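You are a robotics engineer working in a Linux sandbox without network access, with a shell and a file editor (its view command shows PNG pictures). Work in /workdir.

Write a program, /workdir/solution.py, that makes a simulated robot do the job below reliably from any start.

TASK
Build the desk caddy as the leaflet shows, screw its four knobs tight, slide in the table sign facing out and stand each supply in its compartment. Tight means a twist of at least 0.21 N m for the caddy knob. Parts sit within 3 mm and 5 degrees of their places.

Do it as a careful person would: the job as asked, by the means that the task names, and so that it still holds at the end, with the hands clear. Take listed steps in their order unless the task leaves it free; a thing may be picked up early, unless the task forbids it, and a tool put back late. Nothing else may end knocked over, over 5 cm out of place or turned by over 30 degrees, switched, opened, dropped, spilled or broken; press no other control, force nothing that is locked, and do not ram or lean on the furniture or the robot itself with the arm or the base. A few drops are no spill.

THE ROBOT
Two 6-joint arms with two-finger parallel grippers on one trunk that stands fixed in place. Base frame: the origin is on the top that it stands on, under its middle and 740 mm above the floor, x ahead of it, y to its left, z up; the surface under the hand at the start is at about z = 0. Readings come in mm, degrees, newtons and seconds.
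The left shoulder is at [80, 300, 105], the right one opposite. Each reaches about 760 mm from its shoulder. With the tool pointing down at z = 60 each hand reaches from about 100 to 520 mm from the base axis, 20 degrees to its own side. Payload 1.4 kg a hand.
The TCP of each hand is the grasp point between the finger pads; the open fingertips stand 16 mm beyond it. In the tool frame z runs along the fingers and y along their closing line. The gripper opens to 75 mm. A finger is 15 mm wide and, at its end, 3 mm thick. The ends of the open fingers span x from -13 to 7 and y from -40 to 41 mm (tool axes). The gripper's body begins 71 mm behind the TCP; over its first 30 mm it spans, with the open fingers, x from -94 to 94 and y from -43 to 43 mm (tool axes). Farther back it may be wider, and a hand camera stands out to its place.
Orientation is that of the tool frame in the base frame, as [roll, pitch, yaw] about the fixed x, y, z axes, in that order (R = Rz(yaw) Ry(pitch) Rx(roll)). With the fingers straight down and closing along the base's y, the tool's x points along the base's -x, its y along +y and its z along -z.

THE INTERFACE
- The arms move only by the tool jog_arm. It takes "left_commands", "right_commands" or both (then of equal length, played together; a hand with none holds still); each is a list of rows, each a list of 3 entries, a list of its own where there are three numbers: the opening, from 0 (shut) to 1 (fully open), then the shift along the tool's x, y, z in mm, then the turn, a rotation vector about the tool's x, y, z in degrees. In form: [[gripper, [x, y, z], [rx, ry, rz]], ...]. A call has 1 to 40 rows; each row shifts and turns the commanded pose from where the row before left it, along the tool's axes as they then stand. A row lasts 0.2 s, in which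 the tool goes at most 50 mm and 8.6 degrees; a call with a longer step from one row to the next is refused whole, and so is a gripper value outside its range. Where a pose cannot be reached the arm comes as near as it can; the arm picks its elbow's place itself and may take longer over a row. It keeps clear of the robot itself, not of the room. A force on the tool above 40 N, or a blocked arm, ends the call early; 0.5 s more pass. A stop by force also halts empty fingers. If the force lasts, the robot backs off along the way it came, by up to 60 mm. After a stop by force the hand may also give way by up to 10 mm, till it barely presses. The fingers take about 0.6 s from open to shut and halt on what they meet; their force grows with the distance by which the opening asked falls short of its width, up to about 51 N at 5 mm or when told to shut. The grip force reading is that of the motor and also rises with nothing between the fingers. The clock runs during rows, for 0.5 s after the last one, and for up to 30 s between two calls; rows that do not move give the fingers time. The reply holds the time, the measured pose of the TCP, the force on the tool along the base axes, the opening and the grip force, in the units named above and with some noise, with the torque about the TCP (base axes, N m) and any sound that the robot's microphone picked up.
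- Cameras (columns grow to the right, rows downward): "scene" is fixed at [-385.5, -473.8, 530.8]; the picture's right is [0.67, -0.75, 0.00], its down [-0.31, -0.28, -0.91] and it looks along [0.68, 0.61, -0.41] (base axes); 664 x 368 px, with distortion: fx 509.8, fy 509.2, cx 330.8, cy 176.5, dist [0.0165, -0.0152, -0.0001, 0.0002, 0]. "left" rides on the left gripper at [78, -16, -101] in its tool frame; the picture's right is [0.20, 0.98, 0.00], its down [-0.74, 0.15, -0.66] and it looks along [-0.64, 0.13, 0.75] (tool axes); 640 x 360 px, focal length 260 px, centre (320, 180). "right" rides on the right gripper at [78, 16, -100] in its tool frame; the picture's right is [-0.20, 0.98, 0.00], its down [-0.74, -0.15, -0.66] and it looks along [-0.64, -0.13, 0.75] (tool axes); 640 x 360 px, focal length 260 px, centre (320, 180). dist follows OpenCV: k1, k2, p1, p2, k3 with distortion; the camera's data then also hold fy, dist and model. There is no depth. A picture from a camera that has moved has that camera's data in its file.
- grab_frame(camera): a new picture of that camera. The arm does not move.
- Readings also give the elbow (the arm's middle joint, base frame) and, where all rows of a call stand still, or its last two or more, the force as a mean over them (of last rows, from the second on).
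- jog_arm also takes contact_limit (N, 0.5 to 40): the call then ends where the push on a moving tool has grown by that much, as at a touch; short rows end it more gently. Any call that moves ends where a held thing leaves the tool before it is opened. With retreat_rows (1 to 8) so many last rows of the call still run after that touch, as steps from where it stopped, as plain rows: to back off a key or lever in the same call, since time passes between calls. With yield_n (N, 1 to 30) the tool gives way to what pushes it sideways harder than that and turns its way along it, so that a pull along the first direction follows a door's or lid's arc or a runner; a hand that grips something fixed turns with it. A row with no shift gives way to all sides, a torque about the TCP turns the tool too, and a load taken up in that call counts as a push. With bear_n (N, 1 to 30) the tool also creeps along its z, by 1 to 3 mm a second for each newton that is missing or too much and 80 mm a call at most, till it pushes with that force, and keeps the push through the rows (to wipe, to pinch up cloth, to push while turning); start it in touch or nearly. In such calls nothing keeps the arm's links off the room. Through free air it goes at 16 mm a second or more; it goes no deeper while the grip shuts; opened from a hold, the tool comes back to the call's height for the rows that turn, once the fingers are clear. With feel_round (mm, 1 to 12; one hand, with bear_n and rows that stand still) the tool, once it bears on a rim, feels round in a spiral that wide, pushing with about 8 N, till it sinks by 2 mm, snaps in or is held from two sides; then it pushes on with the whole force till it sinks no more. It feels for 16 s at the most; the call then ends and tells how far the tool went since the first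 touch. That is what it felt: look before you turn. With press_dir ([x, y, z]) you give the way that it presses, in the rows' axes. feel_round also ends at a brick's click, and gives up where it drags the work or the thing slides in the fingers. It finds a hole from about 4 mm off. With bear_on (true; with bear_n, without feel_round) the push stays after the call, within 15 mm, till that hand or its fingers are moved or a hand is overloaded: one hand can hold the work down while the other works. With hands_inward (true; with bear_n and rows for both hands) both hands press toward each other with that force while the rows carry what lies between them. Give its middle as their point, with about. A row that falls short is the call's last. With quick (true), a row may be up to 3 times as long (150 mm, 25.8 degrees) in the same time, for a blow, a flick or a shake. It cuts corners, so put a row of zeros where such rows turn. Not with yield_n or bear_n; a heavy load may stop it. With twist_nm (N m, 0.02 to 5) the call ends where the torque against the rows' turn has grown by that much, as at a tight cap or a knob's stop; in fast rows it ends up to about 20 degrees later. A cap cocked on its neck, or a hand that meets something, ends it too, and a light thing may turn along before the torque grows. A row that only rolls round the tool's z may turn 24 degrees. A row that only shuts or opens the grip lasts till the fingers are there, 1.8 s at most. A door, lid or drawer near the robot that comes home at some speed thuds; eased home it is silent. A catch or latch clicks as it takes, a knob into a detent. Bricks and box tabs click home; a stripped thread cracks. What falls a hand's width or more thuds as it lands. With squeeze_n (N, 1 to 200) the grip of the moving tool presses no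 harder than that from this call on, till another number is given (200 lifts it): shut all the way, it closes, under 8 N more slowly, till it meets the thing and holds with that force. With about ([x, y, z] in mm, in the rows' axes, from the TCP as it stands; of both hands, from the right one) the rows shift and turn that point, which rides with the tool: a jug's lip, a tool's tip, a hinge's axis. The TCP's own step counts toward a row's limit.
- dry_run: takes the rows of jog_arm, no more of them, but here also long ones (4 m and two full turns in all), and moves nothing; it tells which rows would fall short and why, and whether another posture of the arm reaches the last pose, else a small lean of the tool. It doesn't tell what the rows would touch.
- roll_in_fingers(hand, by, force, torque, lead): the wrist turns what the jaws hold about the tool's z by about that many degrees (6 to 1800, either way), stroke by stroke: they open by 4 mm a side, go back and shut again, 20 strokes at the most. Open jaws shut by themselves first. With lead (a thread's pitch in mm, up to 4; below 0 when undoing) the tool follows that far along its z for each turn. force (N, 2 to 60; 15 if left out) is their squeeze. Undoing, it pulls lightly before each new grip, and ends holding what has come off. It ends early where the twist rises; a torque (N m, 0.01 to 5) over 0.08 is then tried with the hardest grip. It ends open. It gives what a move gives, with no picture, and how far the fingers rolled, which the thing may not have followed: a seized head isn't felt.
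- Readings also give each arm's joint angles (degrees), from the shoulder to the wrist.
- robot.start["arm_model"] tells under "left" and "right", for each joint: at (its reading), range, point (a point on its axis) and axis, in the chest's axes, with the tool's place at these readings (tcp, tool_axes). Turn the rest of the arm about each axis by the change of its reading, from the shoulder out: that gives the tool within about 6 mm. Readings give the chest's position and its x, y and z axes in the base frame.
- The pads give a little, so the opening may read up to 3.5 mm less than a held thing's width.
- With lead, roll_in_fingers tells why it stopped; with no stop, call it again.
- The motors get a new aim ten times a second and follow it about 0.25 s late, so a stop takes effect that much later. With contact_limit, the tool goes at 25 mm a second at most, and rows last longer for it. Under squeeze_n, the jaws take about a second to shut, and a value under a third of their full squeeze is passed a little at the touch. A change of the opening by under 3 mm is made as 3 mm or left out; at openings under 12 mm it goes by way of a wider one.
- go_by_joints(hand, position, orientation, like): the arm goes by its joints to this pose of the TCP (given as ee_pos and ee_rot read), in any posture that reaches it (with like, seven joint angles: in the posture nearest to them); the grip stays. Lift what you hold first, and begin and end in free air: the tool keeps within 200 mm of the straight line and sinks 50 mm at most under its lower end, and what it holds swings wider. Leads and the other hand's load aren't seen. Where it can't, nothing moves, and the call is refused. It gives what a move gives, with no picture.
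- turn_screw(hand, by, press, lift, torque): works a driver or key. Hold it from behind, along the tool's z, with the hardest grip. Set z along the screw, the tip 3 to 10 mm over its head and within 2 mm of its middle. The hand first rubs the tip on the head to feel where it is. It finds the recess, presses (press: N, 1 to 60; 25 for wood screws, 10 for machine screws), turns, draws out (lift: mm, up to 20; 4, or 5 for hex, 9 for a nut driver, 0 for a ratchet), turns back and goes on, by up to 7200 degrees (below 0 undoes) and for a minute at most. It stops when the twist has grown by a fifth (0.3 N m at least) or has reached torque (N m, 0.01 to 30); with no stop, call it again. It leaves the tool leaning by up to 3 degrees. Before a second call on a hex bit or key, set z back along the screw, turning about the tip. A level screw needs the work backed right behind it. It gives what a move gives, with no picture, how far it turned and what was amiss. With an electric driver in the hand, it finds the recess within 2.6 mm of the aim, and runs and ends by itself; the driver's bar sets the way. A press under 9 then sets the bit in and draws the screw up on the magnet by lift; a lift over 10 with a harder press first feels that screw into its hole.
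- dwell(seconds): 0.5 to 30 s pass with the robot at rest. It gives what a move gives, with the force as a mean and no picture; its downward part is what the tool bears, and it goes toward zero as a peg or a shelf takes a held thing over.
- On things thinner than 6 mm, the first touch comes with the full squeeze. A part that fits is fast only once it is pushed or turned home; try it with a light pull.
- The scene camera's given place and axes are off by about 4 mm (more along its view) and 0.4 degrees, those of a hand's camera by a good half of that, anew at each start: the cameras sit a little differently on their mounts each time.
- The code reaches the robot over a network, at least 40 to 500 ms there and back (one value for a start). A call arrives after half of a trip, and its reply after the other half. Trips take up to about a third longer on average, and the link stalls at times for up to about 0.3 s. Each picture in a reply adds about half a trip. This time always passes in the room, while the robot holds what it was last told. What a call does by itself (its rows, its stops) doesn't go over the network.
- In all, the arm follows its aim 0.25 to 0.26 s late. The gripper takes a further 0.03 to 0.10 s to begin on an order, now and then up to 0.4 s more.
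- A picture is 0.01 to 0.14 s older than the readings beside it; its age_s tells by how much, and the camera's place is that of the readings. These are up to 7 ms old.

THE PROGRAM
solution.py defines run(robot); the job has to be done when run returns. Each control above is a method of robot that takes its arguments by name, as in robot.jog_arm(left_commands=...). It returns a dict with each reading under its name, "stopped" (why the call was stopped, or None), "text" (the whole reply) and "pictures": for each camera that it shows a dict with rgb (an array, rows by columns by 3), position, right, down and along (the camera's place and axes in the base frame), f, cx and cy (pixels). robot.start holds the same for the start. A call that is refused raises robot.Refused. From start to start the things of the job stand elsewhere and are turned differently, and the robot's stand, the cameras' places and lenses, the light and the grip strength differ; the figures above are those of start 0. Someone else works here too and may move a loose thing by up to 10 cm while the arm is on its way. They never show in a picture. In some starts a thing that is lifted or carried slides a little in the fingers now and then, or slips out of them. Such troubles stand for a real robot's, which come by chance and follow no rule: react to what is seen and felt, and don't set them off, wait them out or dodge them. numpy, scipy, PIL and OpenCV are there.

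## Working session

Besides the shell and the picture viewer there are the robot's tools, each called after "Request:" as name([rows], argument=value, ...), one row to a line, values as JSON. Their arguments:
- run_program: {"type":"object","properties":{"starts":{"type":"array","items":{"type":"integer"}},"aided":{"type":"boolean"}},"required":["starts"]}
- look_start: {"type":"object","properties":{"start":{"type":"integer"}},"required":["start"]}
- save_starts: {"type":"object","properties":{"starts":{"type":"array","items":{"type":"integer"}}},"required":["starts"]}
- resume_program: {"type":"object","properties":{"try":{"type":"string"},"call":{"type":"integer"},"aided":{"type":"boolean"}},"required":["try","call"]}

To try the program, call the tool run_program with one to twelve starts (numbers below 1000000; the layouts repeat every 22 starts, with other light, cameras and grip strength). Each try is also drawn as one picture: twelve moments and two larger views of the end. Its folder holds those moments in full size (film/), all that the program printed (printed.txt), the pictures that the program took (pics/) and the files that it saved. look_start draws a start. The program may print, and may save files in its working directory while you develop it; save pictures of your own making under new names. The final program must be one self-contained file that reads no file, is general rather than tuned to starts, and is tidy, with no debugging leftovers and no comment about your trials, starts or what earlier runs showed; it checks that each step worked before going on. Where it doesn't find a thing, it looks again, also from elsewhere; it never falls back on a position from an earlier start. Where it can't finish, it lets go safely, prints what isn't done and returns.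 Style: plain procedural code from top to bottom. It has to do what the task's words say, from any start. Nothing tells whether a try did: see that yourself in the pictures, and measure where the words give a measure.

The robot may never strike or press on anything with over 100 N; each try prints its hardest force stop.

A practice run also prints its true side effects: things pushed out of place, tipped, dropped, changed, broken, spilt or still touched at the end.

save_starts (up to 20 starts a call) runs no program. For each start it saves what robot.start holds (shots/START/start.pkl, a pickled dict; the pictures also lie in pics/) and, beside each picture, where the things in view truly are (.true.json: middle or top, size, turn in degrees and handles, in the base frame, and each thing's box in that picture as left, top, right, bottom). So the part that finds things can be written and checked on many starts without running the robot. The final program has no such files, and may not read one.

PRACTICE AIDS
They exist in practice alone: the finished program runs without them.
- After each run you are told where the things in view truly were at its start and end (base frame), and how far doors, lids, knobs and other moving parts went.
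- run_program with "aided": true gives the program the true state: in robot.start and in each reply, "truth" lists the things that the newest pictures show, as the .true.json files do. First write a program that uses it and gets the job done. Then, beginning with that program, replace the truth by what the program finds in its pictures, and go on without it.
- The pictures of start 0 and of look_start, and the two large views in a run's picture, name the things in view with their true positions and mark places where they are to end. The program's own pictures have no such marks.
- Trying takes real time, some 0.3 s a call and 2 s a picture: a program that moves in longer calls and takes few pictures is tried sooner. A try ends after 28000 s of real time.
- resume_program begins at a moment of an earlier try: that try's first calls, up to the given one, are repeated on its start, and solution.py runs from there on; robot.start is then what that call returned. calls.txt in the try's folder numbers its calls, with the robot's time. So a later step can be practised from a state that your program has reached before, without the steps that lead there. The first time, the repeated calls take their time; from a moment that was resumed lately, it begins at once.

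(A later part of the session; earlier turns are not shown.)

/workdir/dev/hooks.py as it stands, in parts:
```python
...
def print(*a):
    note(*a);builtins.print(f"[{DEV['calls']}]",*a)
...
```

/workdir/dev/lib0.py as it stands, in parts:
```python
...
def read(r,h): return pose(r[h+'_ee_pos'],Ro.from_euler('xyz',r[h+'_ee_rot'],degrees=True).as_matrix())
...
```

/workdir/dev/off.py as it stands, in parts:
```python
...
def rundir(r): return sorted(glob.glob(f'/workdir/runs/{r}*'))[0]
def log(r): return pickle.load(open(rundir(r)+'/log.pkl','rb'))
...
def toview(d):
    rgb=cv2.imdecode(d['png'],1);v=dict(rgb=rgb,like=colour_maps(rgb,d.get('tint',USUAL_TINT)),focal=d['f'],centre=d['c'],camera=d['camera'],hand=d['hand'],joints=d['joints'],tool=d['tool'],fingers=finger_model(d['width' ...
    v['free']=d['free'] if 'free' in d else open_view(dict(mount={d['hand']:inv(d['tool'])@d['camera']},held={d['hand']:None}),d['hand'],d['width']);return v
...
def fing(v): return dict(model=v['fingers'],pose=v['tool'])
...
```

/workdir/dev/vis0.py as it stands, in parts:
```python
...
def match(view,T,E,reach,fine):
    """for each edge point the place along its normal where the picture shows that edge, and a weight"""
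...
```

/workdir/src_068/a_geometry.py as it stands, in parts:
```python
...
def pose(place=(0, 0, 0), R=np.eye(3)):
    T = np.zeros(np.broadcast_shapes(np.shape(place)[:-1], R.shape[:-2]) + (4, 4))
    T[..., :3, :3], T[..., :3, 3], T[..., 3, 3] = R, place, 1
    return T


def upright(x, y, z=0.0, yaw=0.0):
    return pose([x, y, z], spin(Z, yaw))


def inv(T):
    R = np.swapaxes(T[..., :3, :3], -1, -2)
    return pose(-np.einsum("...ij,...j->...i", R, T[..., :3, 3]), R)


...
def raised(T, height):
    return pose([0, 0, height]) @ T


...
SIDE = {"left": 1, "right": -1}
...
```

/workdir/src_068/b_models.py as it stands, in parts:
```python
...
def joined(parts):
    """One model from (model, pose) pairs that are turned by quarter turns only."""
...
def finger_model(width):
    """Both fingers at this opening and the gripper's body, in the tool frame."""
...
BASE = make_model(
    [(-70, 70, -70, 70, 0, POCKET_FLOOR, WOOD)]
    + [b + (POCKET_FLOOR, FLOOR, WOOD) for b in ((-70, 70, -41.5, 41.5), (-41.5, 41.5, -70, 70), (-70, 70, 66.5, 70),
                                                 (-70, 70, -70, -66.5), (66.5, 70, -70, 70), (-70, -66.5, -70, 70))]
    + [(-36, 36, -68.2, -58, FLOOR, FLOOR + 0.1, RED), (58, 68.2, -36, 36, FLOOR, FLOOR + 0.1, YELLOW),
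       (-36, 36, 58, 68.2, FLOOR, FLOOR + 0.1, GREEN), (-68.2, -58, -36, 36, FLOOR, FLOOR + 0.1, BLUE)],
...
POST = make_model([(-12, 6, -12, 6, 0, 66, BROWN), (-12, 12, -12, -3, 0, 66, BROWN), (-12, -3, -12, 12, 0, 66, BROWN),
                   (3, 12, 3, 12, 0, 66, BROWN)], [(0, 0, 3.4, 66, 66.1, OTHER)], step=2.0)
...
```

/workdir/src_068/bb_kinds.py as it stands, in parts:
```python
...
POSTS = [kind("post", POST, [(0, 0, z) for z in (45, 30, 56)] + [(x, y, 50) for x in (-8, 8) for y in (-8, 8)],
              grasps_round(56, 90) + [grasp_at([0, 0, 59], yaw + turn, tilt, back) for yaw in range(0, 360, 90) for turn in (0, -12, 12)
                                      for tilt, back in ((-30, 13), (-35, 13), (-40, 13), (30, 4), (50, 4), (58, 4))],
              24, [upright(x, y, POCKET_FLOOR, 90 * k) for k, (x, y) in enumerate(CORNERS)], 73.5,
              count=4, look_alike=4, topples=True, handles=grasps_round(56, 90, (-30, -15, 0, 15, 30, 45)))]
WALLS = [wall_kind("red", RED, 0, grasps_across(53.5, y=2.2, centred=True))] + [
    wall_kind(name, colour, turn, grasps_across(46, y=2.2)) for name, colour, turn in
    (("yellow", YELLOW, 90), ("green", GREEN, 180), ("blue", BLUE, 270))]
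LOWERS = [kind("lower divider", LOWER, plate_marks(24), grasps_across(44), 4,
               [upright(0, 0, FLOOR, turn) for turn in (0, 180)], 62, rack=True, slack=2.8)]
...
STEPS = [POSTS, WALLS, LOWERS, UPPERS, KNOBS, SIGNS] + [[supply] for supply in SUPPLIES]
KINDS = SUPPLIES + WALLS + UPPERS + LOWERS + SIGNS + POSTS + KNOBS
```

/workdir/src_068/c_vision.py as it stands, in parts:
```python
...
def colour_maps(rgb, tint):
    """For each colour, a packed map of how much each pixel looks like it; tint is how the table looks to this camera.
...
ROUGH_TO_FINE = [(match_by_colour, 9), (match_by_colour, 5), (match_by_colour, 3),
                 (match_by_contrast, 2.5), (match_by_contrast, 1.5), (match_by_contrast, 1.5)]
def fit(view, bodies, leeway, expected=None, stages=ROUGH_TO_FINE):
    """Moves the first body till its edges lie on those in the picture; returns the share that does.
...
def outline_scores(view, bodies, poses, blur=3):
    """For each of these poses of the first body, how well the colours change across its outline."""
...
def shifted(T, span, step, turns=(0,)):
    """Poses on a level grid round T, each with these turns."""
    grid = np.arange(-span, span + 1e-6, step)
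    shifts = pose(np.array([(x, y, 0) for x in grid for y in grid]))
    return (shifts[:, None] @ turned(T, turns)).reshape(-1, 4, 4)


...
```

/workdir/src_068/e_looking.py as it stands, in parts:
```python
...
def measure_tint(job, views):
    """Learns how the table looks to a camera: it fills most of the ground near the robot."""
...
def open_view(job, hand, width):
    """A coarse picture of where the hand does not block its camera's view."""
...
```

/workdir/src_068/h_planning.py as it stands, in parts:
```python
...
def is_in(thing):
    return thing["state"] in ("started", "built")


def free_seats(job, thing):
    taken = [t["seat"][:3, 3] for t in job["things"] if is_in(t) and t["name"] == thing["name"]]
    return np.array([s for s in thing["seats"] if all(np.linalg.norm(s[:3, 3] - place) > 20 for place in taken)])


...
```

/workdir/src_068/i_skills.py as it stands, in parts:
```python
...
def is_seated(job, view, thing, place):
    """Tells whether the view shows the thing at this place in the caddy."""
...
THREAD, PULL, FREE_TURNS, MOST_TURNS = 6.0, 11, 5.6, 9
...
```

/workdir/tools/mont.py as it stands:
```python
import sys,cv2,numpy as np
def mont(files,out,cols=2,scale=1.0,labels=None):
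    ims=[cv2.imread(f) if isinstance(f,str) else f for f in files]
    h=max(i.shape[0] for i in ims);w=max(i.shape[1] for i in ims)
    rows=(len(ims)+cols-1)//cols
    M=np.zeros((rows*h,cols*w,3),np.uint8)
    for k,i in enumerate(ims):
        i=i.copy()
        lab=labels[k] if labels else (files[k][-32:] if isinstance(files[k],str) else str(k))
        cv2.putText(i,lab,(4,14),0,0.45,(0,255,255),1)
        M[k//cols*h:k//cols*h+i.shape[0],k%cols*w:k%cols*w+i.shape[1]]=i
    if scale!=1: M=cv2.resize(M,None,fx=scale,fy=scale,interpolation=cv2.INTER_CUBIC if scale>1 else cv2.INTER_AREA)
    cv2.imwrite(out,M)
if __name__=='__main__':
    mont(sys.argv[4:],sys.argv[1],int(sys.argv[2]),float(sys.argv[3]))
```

View /workdir/v/v1.png

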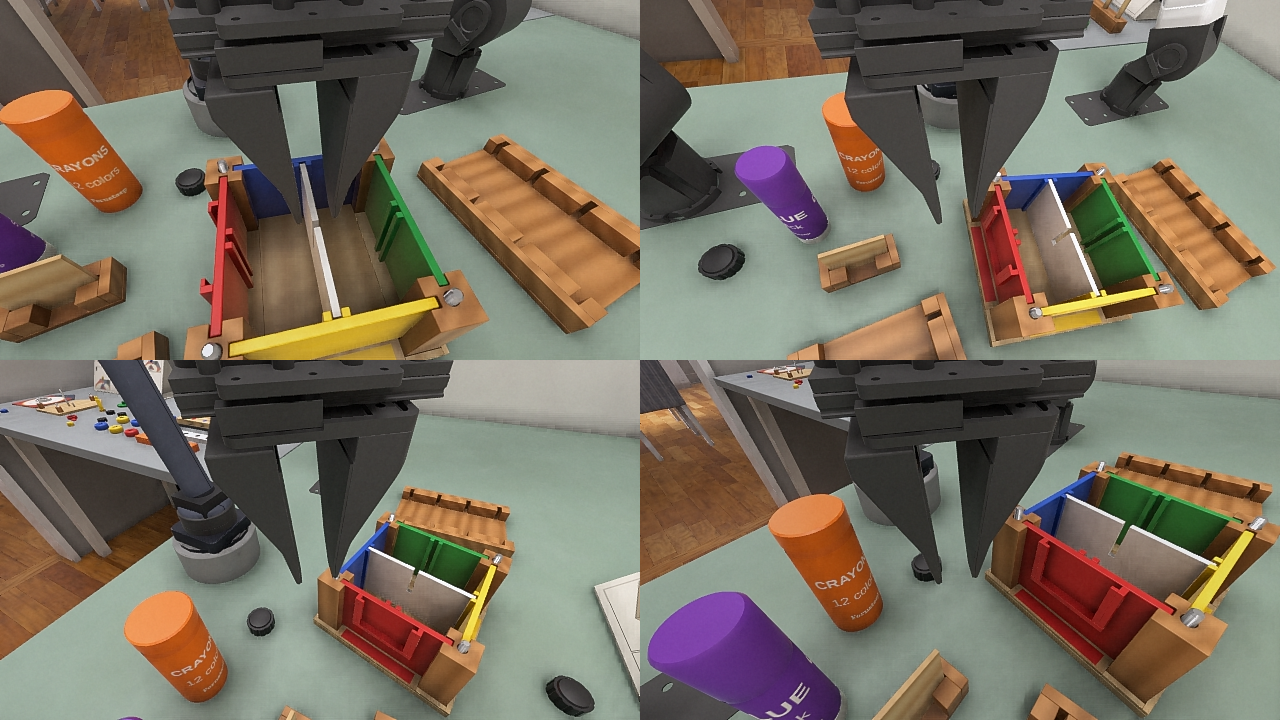

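```bash
cd /workdir && cat > dev/z43.py <<'EOF'
exec(open('/workdir/dev/off.py').read())
d='/workdir/keep576/pics/'
def load(n):
    j=json.load(open(d+n+'.json'));rgb=cv2.imread(d+n+'.png')[...,::-1].copy()
    cam=pose(j['position'],Rotation.from_matrix(np.array([j['right'],j['down'],j['along']]).T).as_matrix())
    mount=pose([78,16,-100],Rotation.from_matrix(np.array([[-.2,.98,0],[-.74,-.15,-.66],[-.64,-.13,.75]]).T).as_matrix())
    return dict(rgb=rgb,focal=260.,centre=np.array([319.5,179.5]),camera=cam,hand='right',tool=cam@inv(mount),fingers=finger_model(16),free=open_view(dict(mount={'right':mount},held={'right':None}),'right',16))
job=dict(tint={});S=[load(f.split('/')[-1][:-4]) for f in sorted(glob.glob(d+'0??_right.png'))[1:11]];measure_tint(job,S);print(job['tint'])
model=joined([(BASE,np.eye(4))]+[(POST,s) for s in POSTS[0]['seats']]+[(w['model'],w['seats'][0]) for w in WALLS])
for n in (547,550,553,556):
    v=load(f'{n}_right');v['like']=colour_maps(v['rgb'],job['tint']['right']);c=dict(model=model,pose=upright(241,13,0,-13),state='loose');B=[c,fing(v)]
    for reach,step,turns,blur in ((48,6,range(-12,13,4),5),(9,3,(-3,0,3),3)):
        P=shifted(c['pose'],reach,step,turns);c['pose']=P[outline_scores(v,B,P,blur).argmax()]
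    print('caddy',fit(v,B,[30,30,20,5,5,10],stages=[(match_by_colour,14)]*2+ROUGH_TO_FINE))
    print(is_seated(dict(caddy=c,things=[c],held={'right':None}),v,dict(LOWERS[0],seat=LOWERS[0]['seats'][0]),*[LOWERS[0]['seats'][0]][:is_seated.__code__.co_argcount-3]))
EOF
python3 dev/z43.py; ls runs/*/log.pkl; cat > dev/z44.py <<'EOF'
exec(open('/workdir/dev/off.py').read())
import re,collections
R=collections.defaultdict(list)
def note(*a):
    if a[0]=='seated': R[a[1]].append((a[2],a[3],np.abs(a[4]).max()))
for f in sorted(glob.glob('/workdir/runs/067*/log.pkl'))[:6]:
    r=f.split('/')[-2];V={l[1]:l[2] for l in log(r) if l[0]=='view'}
    calls=sorted({int(m[1]) for m in (re.match(r'\[(\d+) \d+s\] seated',l) for l in open(rundir(r)+'/notes.txt')) if m})
    for c in calls:
        v=toview(V[c]);things=[dict(x) for x in v['things']]
        for x in things[1:]: x['model']=[k for k in KINDS if k['name']==x['name']][0]['model']
        nxt=[k for k in sorted(V) if k>c]
        if not nxt: continue
        for x,y in zip(things,V[nxt[0]]['things']): x.update({k:y[k] for k in('state','seat','pose') if k in y})
        if any(x['state']=='lost' for x in things): continue
        job=dict(things=things,caddy=things[0],held=dict.fromkeys(SIDE));things[0]['model']=joined([(BASE,np.eye(4))]+[(t['model'],t['seat']) for t in things if is_in(t)])
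        left=[[t for t in things if t['name'] in [k['name'] for k in ks] and not is_in(t)] for ks in STEPS];left=[l for l in left if l][:1]
        for t in {t['name']:t for l in left for t in l}.values():
            for s in {tuple(s[:3,3].round()):s for s in free_seats(job,t)}.values(): is_seated(job,v,t,raised(s,THREAD*bool(t['swing'])))
for k,v in R.items():
    v=np.array(v);ok=v[:,2]<4.5;print(k,len(v),'absent: share',np.sort(v[ok,0])[-4:],'colour',np.sort(v[ok,1])[-4:],'pass',((v[:,0]>.3)&(v[:,1]>.3)&ok).sum())
EOF
time python3 dev/z44.py
```

```text
{'right': array([-0.1 , -0.09,  5.24], dtype=float32)}
caddy 0.8309352517985612
seated lower divider 0.96 0.62 [-0.6   0.81 -0.59  0.77 -0.2   0.04]
True
caddy 0.87
seated lower divider 0.82 0.16 [-0.45 -0.2   0.26  0.11 -0.13 -0.14]
False
caddy 0.8056265984654731
seated lower divider 0.82 0.12 [ 0.11  0.19  0.15  0.5  -0.62 -0.55]
False
caddy 0.8142717497556208
seated lower divider 0.94 0.14 [-0.16  0.08  0.44  0.83 -0.45 -0.68]
False
runs/006_start0/log.pkl
runs/007_start0/log.pkl
runs/008_start1/log.pkl
runs/009_start13/log.pkl
runs/009_start5/log.pkl
runs/009_start6/log.pkl
runs/010_start0/log.pkl
runs/011_start0/log.pkl
runs/012_start0/log.pkl
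runs/013_start0/log.pkl
runs/014_start0/log.pkl
runs/015_start0/log.pkl
runs/016_start0/log.pkl
runs/017_start0/log.pkl
runs/018_start0/log.pkl
runs/019_start0/log.pkl
runs/020_start0/log.pkl
runs/021_start0/log.pkl
runs/022_start0/log.pkl
runs/023_start0/log.pkl
runs/024_start0/log.pkl
runs/025_start1/log.pkl
runs/025_start17/log.pkl
runs/025_start18/log.pkl
runs/025_start3/log.pkl
runs/025_start8/log.pkl
runs/025_start9/log.pkl
runs/026_start0/log.pkl
runs/030_start0/log.pkl
runs/032_start116/log.pkl
runs/033_start0/log.pkl
runs/034_start111/log.pkl
runs/035_start0/log.pkl
runs/037_start225/log.pkl
runs/037_start237/log.pkl
runs/043_start0/log.pkl
runs/046_start347/log.pkl
runs/047_start347/log.pkl
runs/052_start18/log.pkl
runs/053_start18/log.pkl
runs/054_start18/log.pkl
runs/060_start535/log.pkl
runs/060_start557/log.pkl
runs/064_start1018/log.pkl
runs/064_start1022/log.pkl
runs/064_start1023/log.pkl
runs/064_start1039/log.pkl
runs/064_start1041/log.pkl
runs/064_start1057/log.pkl
runs/064_start535/log.pkl
runs/065_start1023/log.pkl
runs/066_start1023/log.pkl
runs/067_start559/log.pkl
runs/067_start560/log.pkl
runs/067_start561/log.pkl
runs/067_start563/log.pkl
runs/067_start565/log.pkl
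runs/067_start566/log.pkl
runs/067_start568/log.pkl
runs/067_start569/log.pkl
post 36 absent: share [0.25 0.3  0.32 0.35] colour [0.27 0.32 0.33 0.44] pass 2
red wall 19 absent: share [0.29 0.31 0.32 0.36] colour [0.1  0.11 0.12 0.21] pass 0
yellow wall 18 absent: share [0.26 0.27 0.28 0.33] colour [0.09 0.11 0.14 0.16] pass 0
green wall 10 absent: share [0.28 0.29 0.41 0.55] colour [0.   0.   0.13 0.35] pass 0
blue wall 13 absent: share [0.24 0.44 0.48 0.67] colour [0.   0.   0.11 0.12] pass 0
lower divider 6 absent: share [0.24 0.27 0.28 0.39] colour [0. 0. 0. 0.] pass 0
upper divider 6 absent: share [0.21 0.26 0.26 0.45] colour [0. 0. 0. 0.] pass 0
knob 60 absent: share [0.46 0.48 0.59 0.59] colour [0.09 0.16 0.22 0.24] pass 0
table sign 6 absent: share [0.32 0.35 0.55 0.62] colour [0.   0.   0.   0.01] pass 0
glue bottle 6 absent: share [0.12 0.14 0.18 0.18] colour [0.01 0.01 0.02 0.04] pass 0
crayon tube 6 absent: share [0.26 0.29 0.3  0.48] colour [0.01 0.02 0.02 0.02] pass 0
glue stick 6 absent: share [0.33 0.35 0.37 0.44] colour [0. 0. 0. 0.] pass 0
pencil tube 6 absent: share [0.14 0.15 0.19 0.32] colour [0.17 0.17 0.18 0.7 ] pass 0
real	0m23.559s
user	0m21.259s
sys	0m1.539s
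```

```bash
cd /workdir; ls; ls src; wc -l src/* solution.py; cmp solution.py final_068.py && echo same; grep -n "def is_seated" -A45 src/i_skills.py
```

```text
dev
final_059.py
final_067.py
final_068.py
keep576
pics
runs
shots
solution.py
src
src_037
src_039
src_044
src_045
src_049
src_050
src_051
src_055
src_056
src_057
src_058
src_059
src_064
src_067
src_068
src_bak1
src_bak_032
start0
tools
v
a_geometry.py
b_models.py
bb_kinds.py
c_vision.py
d_motion.py
e_looking.py
f_survey.py
g_finding.py
h_planning.py
i_skills.py
z_main.py
   152 src/a_geometry.py
   104 src/b_models.py
   119 src/bb_kinds.py
   250 src/c_vision.py
   387 src/d_motion.py
   352 src/e_looking.py
    77 src/f_survey.py
   195 src/g_finding.py
   351 src/h_planning.py
   426 src/i_skills.py
   110 src/z_main.py
  2497 solution.py
  5020 total
same
272:def is_seated(job, view, thing, place):
273-    """Tells whether the view shows the thing at this place in the caddy."""
274-    expected = job["caddy"]["pose"] @ place
275-    bodies = [dict(thing, pose=expected)] + scene(job, view, dict(thing, pose=expected))[1:]
276-    share = fit(view, bodies, [1, 1, 4, 1, 1, 1 if has_heading(thing) else 1e-3], stages=ROUGH_TO_FINE[1:])
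277-    miss = offset(expected, bodies[0]["pose"])
278-    note("seated", thing["name"], share, colour_share(view, bodies), miss)
279-    return share > 0.3 and colour_match(view, bodies, share) > 0.3 and np.abs(miss).max() < 4.5
280-
281-
282-def check_seated(job, hand, thing, place):
283-    """Looks whether the thing that was let go sits at this place in the caddy, also from other sides."""
284-    view = look(job, hand)
285-    for _ in range(3):
286-        if shows(job, view, job["caddy"], 12) and is_seated(job, view, thing, place):
287-            return
288-        view, = look_over(job, hand, apply(job["caddy"]["pose"], CADDY_OUTLINE), 1, [view]) or [view]
289-    raise RuntimeError(f"the {thing['name']} does not sit in its seat")
290-
291-
292-def build_in(job, thing, seat, state):
293-    thing.update(state=state, seat=seat)
294-    job["caddy"]["model"] = joined([(BASE, np.eye(4))] + [(t["model"], t["seat"]) for t in job["things"] if is_in(t)])
295-
296-
297-def build(job, hand, thing, grasp, seat):
298-    """Takes a thing, puts it into its seat and checks that it is there."""
299-    caddy, threaded = job["caddy"], bool(thing["swing"])
300-    if not take(job, hand, thing, grasp):
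301-        return
302-    planned, grip = caddy["pose"], thing["grip"]
303-    travel(job, hand, joints_to_reach(job, hand, waiting_poses(job, hand, thing, planned @ seat @ inv(grip))[0]))
304-    view = look(job, hand)
305-    see(job, view, caddy, 16)
306-    see_held(job, view)
307-    if not (is_near(planned, caddy["pose"], 15) and is_near(grip, thing["grip"], 8)):
308-        return
309-    checkpoint(job, "over the seat " + thing["name"])
310-    thing["tries"] += 1
311-    move_straight(job, hand, waiting_poses(job, hand, thing, caddy["pose"] @ seat @ inv(thing["grip"]))[1], 15)
312-    (start_thread if threaded else insert)(job, hand, seat)
313-    let_go(job, hand)
314-    check_seated(job, hand, thing, raised(seat, THREAD * threaded))
315-    build_in(job, thing, seat, "started" if threaded else "built")
316-
317-
```

```bash
cd /workdir; cat src/g_finding.py
```

```text
def table_share(views, points):
    """For each point, how much of the sight of it goes through to the bare table; pixels whose red is burnt out tell nothing."""
    sight, table = np.zeros((2, len(points)))
    for view in views:
        weight, pixels = clear_sight(view, points), nearest_pixels(view, points)
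        weight = weight ** 2 * (weight > 0.04) * (view["rgb"][..., 0][pixels] < BURNT)
        sight, table = sight + weight, table + weight * likeness(view, TABLE)[pixels]
    return table / (sight + 1e-9)


def map_room(job, views):
    """Notes where the leaflets and the walls begin, and where the table is covered by something unknown."""
    for view in views:
        note_cover(job, view)
    places = table_places(10)
    x, y = places[:, 0, X], places[0, :, Y]
    share = table_share(views, places.reshape(-1, 3)).reshape(len(x), len(y))
    bare, surely_bare = share > 0.15, share > 0.85 * np.percentile(share, 90)
    covered = ~ndimage.binary_opening(bare, np.ones((3, 3))) & (x > NEAREST_LEAFLET)[:, None]
    far = np.where(ndimage.binary_opening(covered, np.ones((7, 9))), x[:, None], x[-1]).min(0) - 5
    lanes = y[surely_bare[x < NEAREST_LEAFLET].mean(0) > 0.25]
    right, left = lanes.min(initial=-NEAREST_WALL), lanes.max(initial=NEAREST_WALL)
    rows = x[surely_bare[:, (right <= y) & (y <= left)].mean(1) > 0.15]
    job["far edge"], job["side edges"] = (y, ndimage.minimum_filter1d(far, 5)), (right, left)
    job["back wall"] = min(np.percentile(far, 85), rows.max(initial=NEAREST_BACK_WALL))
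    job["clutter"] = KDTree(places[~bare][is_vacant(job, places[~bare], 25), :2])


def note_cover(job, view):
    """Notes for each pixel how far off the nearest known thing is that covers it."""
    view["cover"] = np.full(view["rgb"].shape[:2], 10000, np.uint16)
    middles = [(apply(inv(view["camera"]) @ t["pose"], t["model"]["points"].mean(0)), t) for t in standing_things(job)]
    for middle, thing in sorted(middles, key=lambda m: -m[0][Z]):
        if middle[Z] > 80:
            outline = project(view, apply(thing["pose"], thing["model"]["points"])).astype(np.int32)
            cv2.fillConvexPoly(view["cover"], cv2.convexHull(outline), float(middle[Z]))


def clear_sight(view, points):
    """How well the view shows each point, where no known thing is in the way."""
    depth = apply(inv(view["camera"]), points)[..., Z]
    return sight_of(view["camera"], view["free"], points) * (depth < view["cover"][nearest_pixels(view, points)])


def agreement(views, poses, marks, colours):
    """For each pose, how well the views agree that these marks have one of these colours."""
    points = apply(poses, np.array(marks, float))
    sight, match = np.full(points.shape[:2], 0.1), np.zeros(points.shape[:2])
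    for view in views:
        near = np.flatnonzero(sight_of(view["camera"], view["free"], points[:, 0]) > 0.06)
        weight = clear_sight(view, points[near].reshape(-1, 3)).reshape(-1, len(marks))
        image = np.max([widened(view, colour, 4) for colour in colours], 0)
        sight[near] += weight
        match[near] += weight * image[nearest_pixels(view, points[near])].T
    return (match / sight).mean(1)


def grounded(job, places):
    """These places, on the table or on the base."""
    on_base = np.abs(apply(inv(job["caddy"]["pose"]), places)[:, :2]).max(1) < 70
    return np.c_[places[:, :2], FLOOR * on_base]


def is_vacant(job, places, margin=8):
    """Which of these places are not taken by anything known."""
    spots = grounded(job, places)[:, None] + [0, 0, 9]
    return np.min([gap_to_room(job, spots, 0)] + [gap_to_thing(t, spots, margin) for t in standing_things(job)], 0) > 0


def solitude(job, places):
    """Less than 1 for places within something large and unknown."""
    return 1 - 0.5 * ramp(job["clutter"].query_ball_point(places[:, :2], 60, return_length=True), 20, 50)


def likely_poses(job, views, thing):
    """Where the thing may be, the best first: its colours are there and not round about."""
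    marks, colours, (reach, _, length) = thing["marks"], thing["colours"], thing["model"]["bounds"][1]
    rest, places = centred(thing, thing["rest"]), grounded(job, table_places(6).reshape(-1, 3))
    places = places[is_vacant(job, places) & (is_lying(thing) | (places[:, Z] == 0))]
    first = agreement(views, pose(places) @ rest, marks[np.abs(apply(rest, marks)[:, :2]).max(1) < 1], colours)
    first -= agreement(views, pose(places), [(0, 0, 15 + (2 * reach if is_lying(thing) else length))], colours) / 2
    places = places[np.argsort(-first * solitude(job, places))[:max(1, min(700, (first > 0.2).sum()))]]
    poses = (pose(places[:, None], spin(Z, np.arange(0, 360.0, 10 if has_heading(thing) else 360))) @ rest).reshape(-1, 4, 4)
    about = np.array([*(spin(Z, np.arange(0, 360.0, 90)) @ [reach + 14, 0, 0.7 * length]), (0, 0, length + 14), (0, 0, -14)])
    scores = agreement(views, poses, marks, colours) - agreement(views, poses, about[apply(rest, about)[:, Z] > 0], colours)
    scores *= solitude(job, poses[:, :3, 3])
    if thing["rack"]:
        scores *= ramp(agreement(views, poses, RACK_MARKS, [BROWN]), -0.1, 0.5)
    found = []
    while len(found) < 5 + thing["count"] and scores.max() > 0.15:
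        found.append(poses[scores.argmax()])
        note("likely", thing["name"], scores.max(), found[-1][:2, 3], yaw_of(found[-1]))
        scores[np.linalg.norm((poses - found[-1])[:, :2, 3], axis=1) < 35] = 0
    return found


def confirm(job, views, thing):
    """Fits the thing to the views that show its supposed place best; tells how well they bear it out."""
    corners, marks = apply(thing["pose"], np.array(thing["model"]["bounds"])), apply(thing["pose"], thing["marks"])
    sights = np.array([sight_of(v["camera"], v["free"], corners).min() * (clear_sight(v, marks) > 0).mean() for v in views])
    found, matches = [], []
    for n in np.argsort(-sights)[:min(6, (sights > 0.06).sum())]:
        matches.append(locate(job, views[n], thing, 24 if thing["thickness"] > 28 else 12))
        if matches[-1]:
            found.append([*thing["pose"][:3, 3], yaw_of(thing["pose"] @ inv(thing["rest"]))])
            shift = np.subtract(found, found[-1])
            shift = np.median(np.c_[shift[:, :3], wrap(shift[:, 3], 360 / len(thing["signs"]))], 0)
            thing["pose"] = levelled(pose(shift[:3]) @ turned(thing["pose"], shift[3]), thing["rest"])
    note("confirm", thing["name"], thing["pose"][:2, 3], np.array(matches))
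    return sum(sorted(matches)[-3:]) / np.clip(len(matches), 1.3, 3)


def has_room(job, thing):
    """Whether the thing can be where it is supposed to be, without being inside anything known."""
    marks = apply(thing["pose"], thing["marks"])
    return is_vacant(job, marks[:1])[0] and (thing["rack"] or all(gap_to_thing(rack, marks[None], 0) > 0 for rack in job["racks"]))


def find(job, views, kind, least=0.45):
    """Looks in the views for the lost things of this kind, which must match this well; lying ones a little better."""
    for rest in kind["rests"]:
        lost, candidates = [t for t in lost_things(job) if t["name"] == kind["name"]], []
        for view in views if lost else []:
            note_cover(job, view)
        for guess in likely_poses(job, views, dict(lost[0], rest=rest)) if lost else []:
            seen = dict(lost[0], rest=pose([0, 0, guess[Z, 3]], rest[:3, :3]), pose=guess, signs=0 * lost[0]["signs"], state="loose")
            candidates.append((confirm(job, views, seen), seen))
        for match, seen in sorted(candidates, key=lambda c: -c[0]):
            if lost and match > least + 0.08 * is_lying(seen) and has_room(job, seen):
                lost.pop(0).update(seen)
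                job["racks"] += [rack_of(seen)] * seen["rack"]
                note("found", seen["name"], match, seen["pose"][:3, 3], yaw_of(seen["pose"]), seen["signs"])


def lost_things(job):
    return [t for t in job["things"] if t["state"] == "lost"]


def pushed_aside(job):
    """The things that can no longer stand where they were seen, since the caddy has come there."""
    return [t for t in standing_things(job)[1:]
            if not is_lying(t) and gap_to_thing(job["caddy"], raised(t["pose"], 3)[None, :3, 3], t["thickness"] / 2) < -5]


def find_caddy(job, views):
    """Looks in the views for the caddy near where it was."""
    seen = [dict(job["caddy"]) for _ in views]
    matches = [locate(job, view, caddy, 112) for view, caddy in zip(views, seen)]
    if max(matches, default=0) > 0.4:
        job["caddy"].update(seen[np.argmax(matches)], state="loose")


def look_round(job, places, count, earlier=()):
    """Takes up to count pictures of these places with each hand that is near them."""
    views = []
    for hand in job["hands"]:
        near = places[np.linalg.norm(places - arm_root(hand), axis=1) < 660]
        if len(near) > len(places) / 5:
            views += look_over(job, hand, near[::1 + len(near) // 400], count, [*earlier, *views])
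    return views


def survey(job):
    """Maps the table and finds the things on it, with closer looks at all that is not bare table."""
    views = get_bearings(job)
    map_room(job, views)
    for _ in range(3):
        views += look_round(job, np.pad(job["clutter"].data, ((0, 0), (0, 1))), 4, views)
        for least in (0.6, 0.45):
            for kind in KINDS:
                find(job, views, kind, least)
            map_room(job, views)
        if not lost_things(job):
            break
    job["floor"] = OVER_CLUTTER


def search(job, thing):
    """Looks for a lost thing, first round where it was last seen and then farther off."""
    job["floor"], views, places = OVER_EVERYTHING, [], table_places(25).reshape(-1, 3)
    for hand in [hand for hand in job["hands"] if not job["held"][hand]]:
        job["opening"][hand] = 0
    for radius, count in ((150, 3), (300, 4), (2000, 8)):
        near = places[np.linalg.norm(places - thing.get("pose", job["caddy"]["pose"])[:3, 3], axis=1) < radius]
        views += look_round(job, near[gap_to_room(job, near[:, None], 0) > 0], count, views)
        if thing is job["caddy"]:
            find_caddy(job, views)
        else:
            find(job, views, thing)
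        if thing["state"] != "lost":
            job["floor"] = OVER_CLUTTER
            return
    raise RuntimeError(f"the {thing['name']} is nowhere to be seen")
```

```bash
cd /workdir; cat src/z_main.py
```

```text
# ---------------------------------------------------------------- the job

def new_job(robot):
    caddy = dict(name="caddy", model=BASE, rest=np.eye(4), signs=np.zeros(1), rack=False, margin=0, state="lost")
    job = {"robot": robot, "reading": robot.start, "random": np.random.default_rng(0), "troubles": 0,
           "caddy": caddy, "things": [caddy] + [dict(kind, state="lost", missing=False) for kind in KINDS for _ in range(kind["count"])],
           "racks": [], "hands": list(SIDE), "at work": None, "held": dict.fromkeys(SIDE),
           "error": dict.fromkeys(SIDE, arm_error(0 * USUAL_ERRORS)), "tint": dict.fromkeys(SIDE, USUAL_TINT),
           "opening": dict.fromkeys(SIDE, 75), "lead": dict.fromkeys(SIDE, np.zeros(6)), "aim known": dict.fromkeys(SIDE, False),
           "failed at": {hand: [] for hand in SIDE}, "aim": {}, "mount": {}}
    for hand in SIDE:
        picture = robot.start["pictures"][hand]
        axes = Rotation.from_matrix(np.array([picture["right"], picture["down"], picture["along"]]).T).as_matrix()
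        job["mount"][hand] = inv(read_pose(robot.start, hand)) @ pose(picture["position"], axes)
        job["aim"][hand] = motor_joints(job, hand)
    return job


def attempt(job, action, *arguments):
    """Runs an action and recovers from a mishap; tells whether it went without one."""
    try:
        action(job, *arguments)
        return True
    except (RuntimeError, job["robot"].Refused) as trouble:
        print("Trouble:", trouble)
        if action is not recover:
            attempt(job, recover)
        return False


def recover(job):
    """After a mishap, notes whether the hand still has its thing, lets go of anything else and lifts the hand clear."""
    hand = job["at work"]
    if hand:
        job["failed at"][hand].append(job["aim"][hand])
        thing, width = job["held"][hand], job["reading"][hand + "_gripper_width"]
        if thing and width < max(1.2, thing["thickness"] - 5):
            job["held"][hand], thing["state"] = None, "lost"
        elif thing and thing["state"] == "threaded":
            job["held"][hand] = None
            build_in(job, thing, thing["seat"], "started")
        if not job["held"][hand] and job["opening"][hand] == 0 and width > 1.2:
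            set_opening(job, hand, width + WAY_OUT, rest=3)
        start = true_pose(job, hand, job["aim"][hand])
        path = straight_path(job, hand, start, raised(start, np.clip(150 - start[Z, 3], 5, 70)), 10)
        drive(job, hand, path[np.minimum.accumulate(joint_room(path)) > 1])


def advance(job, things):
    """Does the next action toward building in one of these things; a lost one is looked for at once and again at last."""
    for thing in [job["caddy"]] + things:
        if thing["state"] == "lost" and (thing is job["caddy"] or not thing["missing"] or all(t["missing"] for t in things)):
            thing["missing"] = True
            search(job, thing)
        thing["missing"] = thing["state"] == "lost"
    for thing in pushed_aside(job):
        thing["state"] = "lost"
        search(job, thing)
    action, plan = choose(job, [t for t in things if t["state"] != "lost"])
    action(job, *plan)


def build_one(job, things):
    """Builds in one of these things, trying again after mishaps; tells whether that worked."""
    job["troubles"] = 0
    forget_failures(job)
    for _ in range(60):
        checkpoint(job, "before " + things[0]["name"])
        job["troubles"] += not attempt(job, advance, things)
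        if any(t["state"] == "built" for t in things):
            return True
        if job["troubles"] > 8:
            break
    return False


def do_step(job, kinds):
    """Builds in all things of these kinds; tells whether they are all in."""
    names = [kind["name"] for kind in kinds]
    while True:
        left = [t for t in job["things"] if t["name"] in names and t["state"] != "built"]
        if not left or not build_one(job, left):
            return not left


def put_away(job, hand):
    """Sets down what the hand still holds."""
    set_down(job, hand, easiest_spot(job, hand))


def finish_job(job):
    """Frees and parks the hands; a plate that does not go back into its rack is left on the table."""
    for hand in sorted(SIDE, key=lambda hand: hand != job["at work"]):
        for tries in range(4):
            if job["held"][hand]:
                if tries > 1:
                    job["held"][hand].update(rack=False, rests=[np.eye(4)])
                attempt(job, put_away, hand)
        any(attempt(job, park, hand) for _ in range(2))
    left = [t["name"] for t in job["things"][1:] if t["state"] != "built"]
    print("Not done: " + ", ".join(left) if left else "The caddy is built and filled.")


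def run(robot):
    job = new_job(robot)
    if any(attempt(job, survey) for _ in range(3)):
        for kinds in STEPS:
            if not do_step(job, kinds):
                break
    finish_job(job)
```

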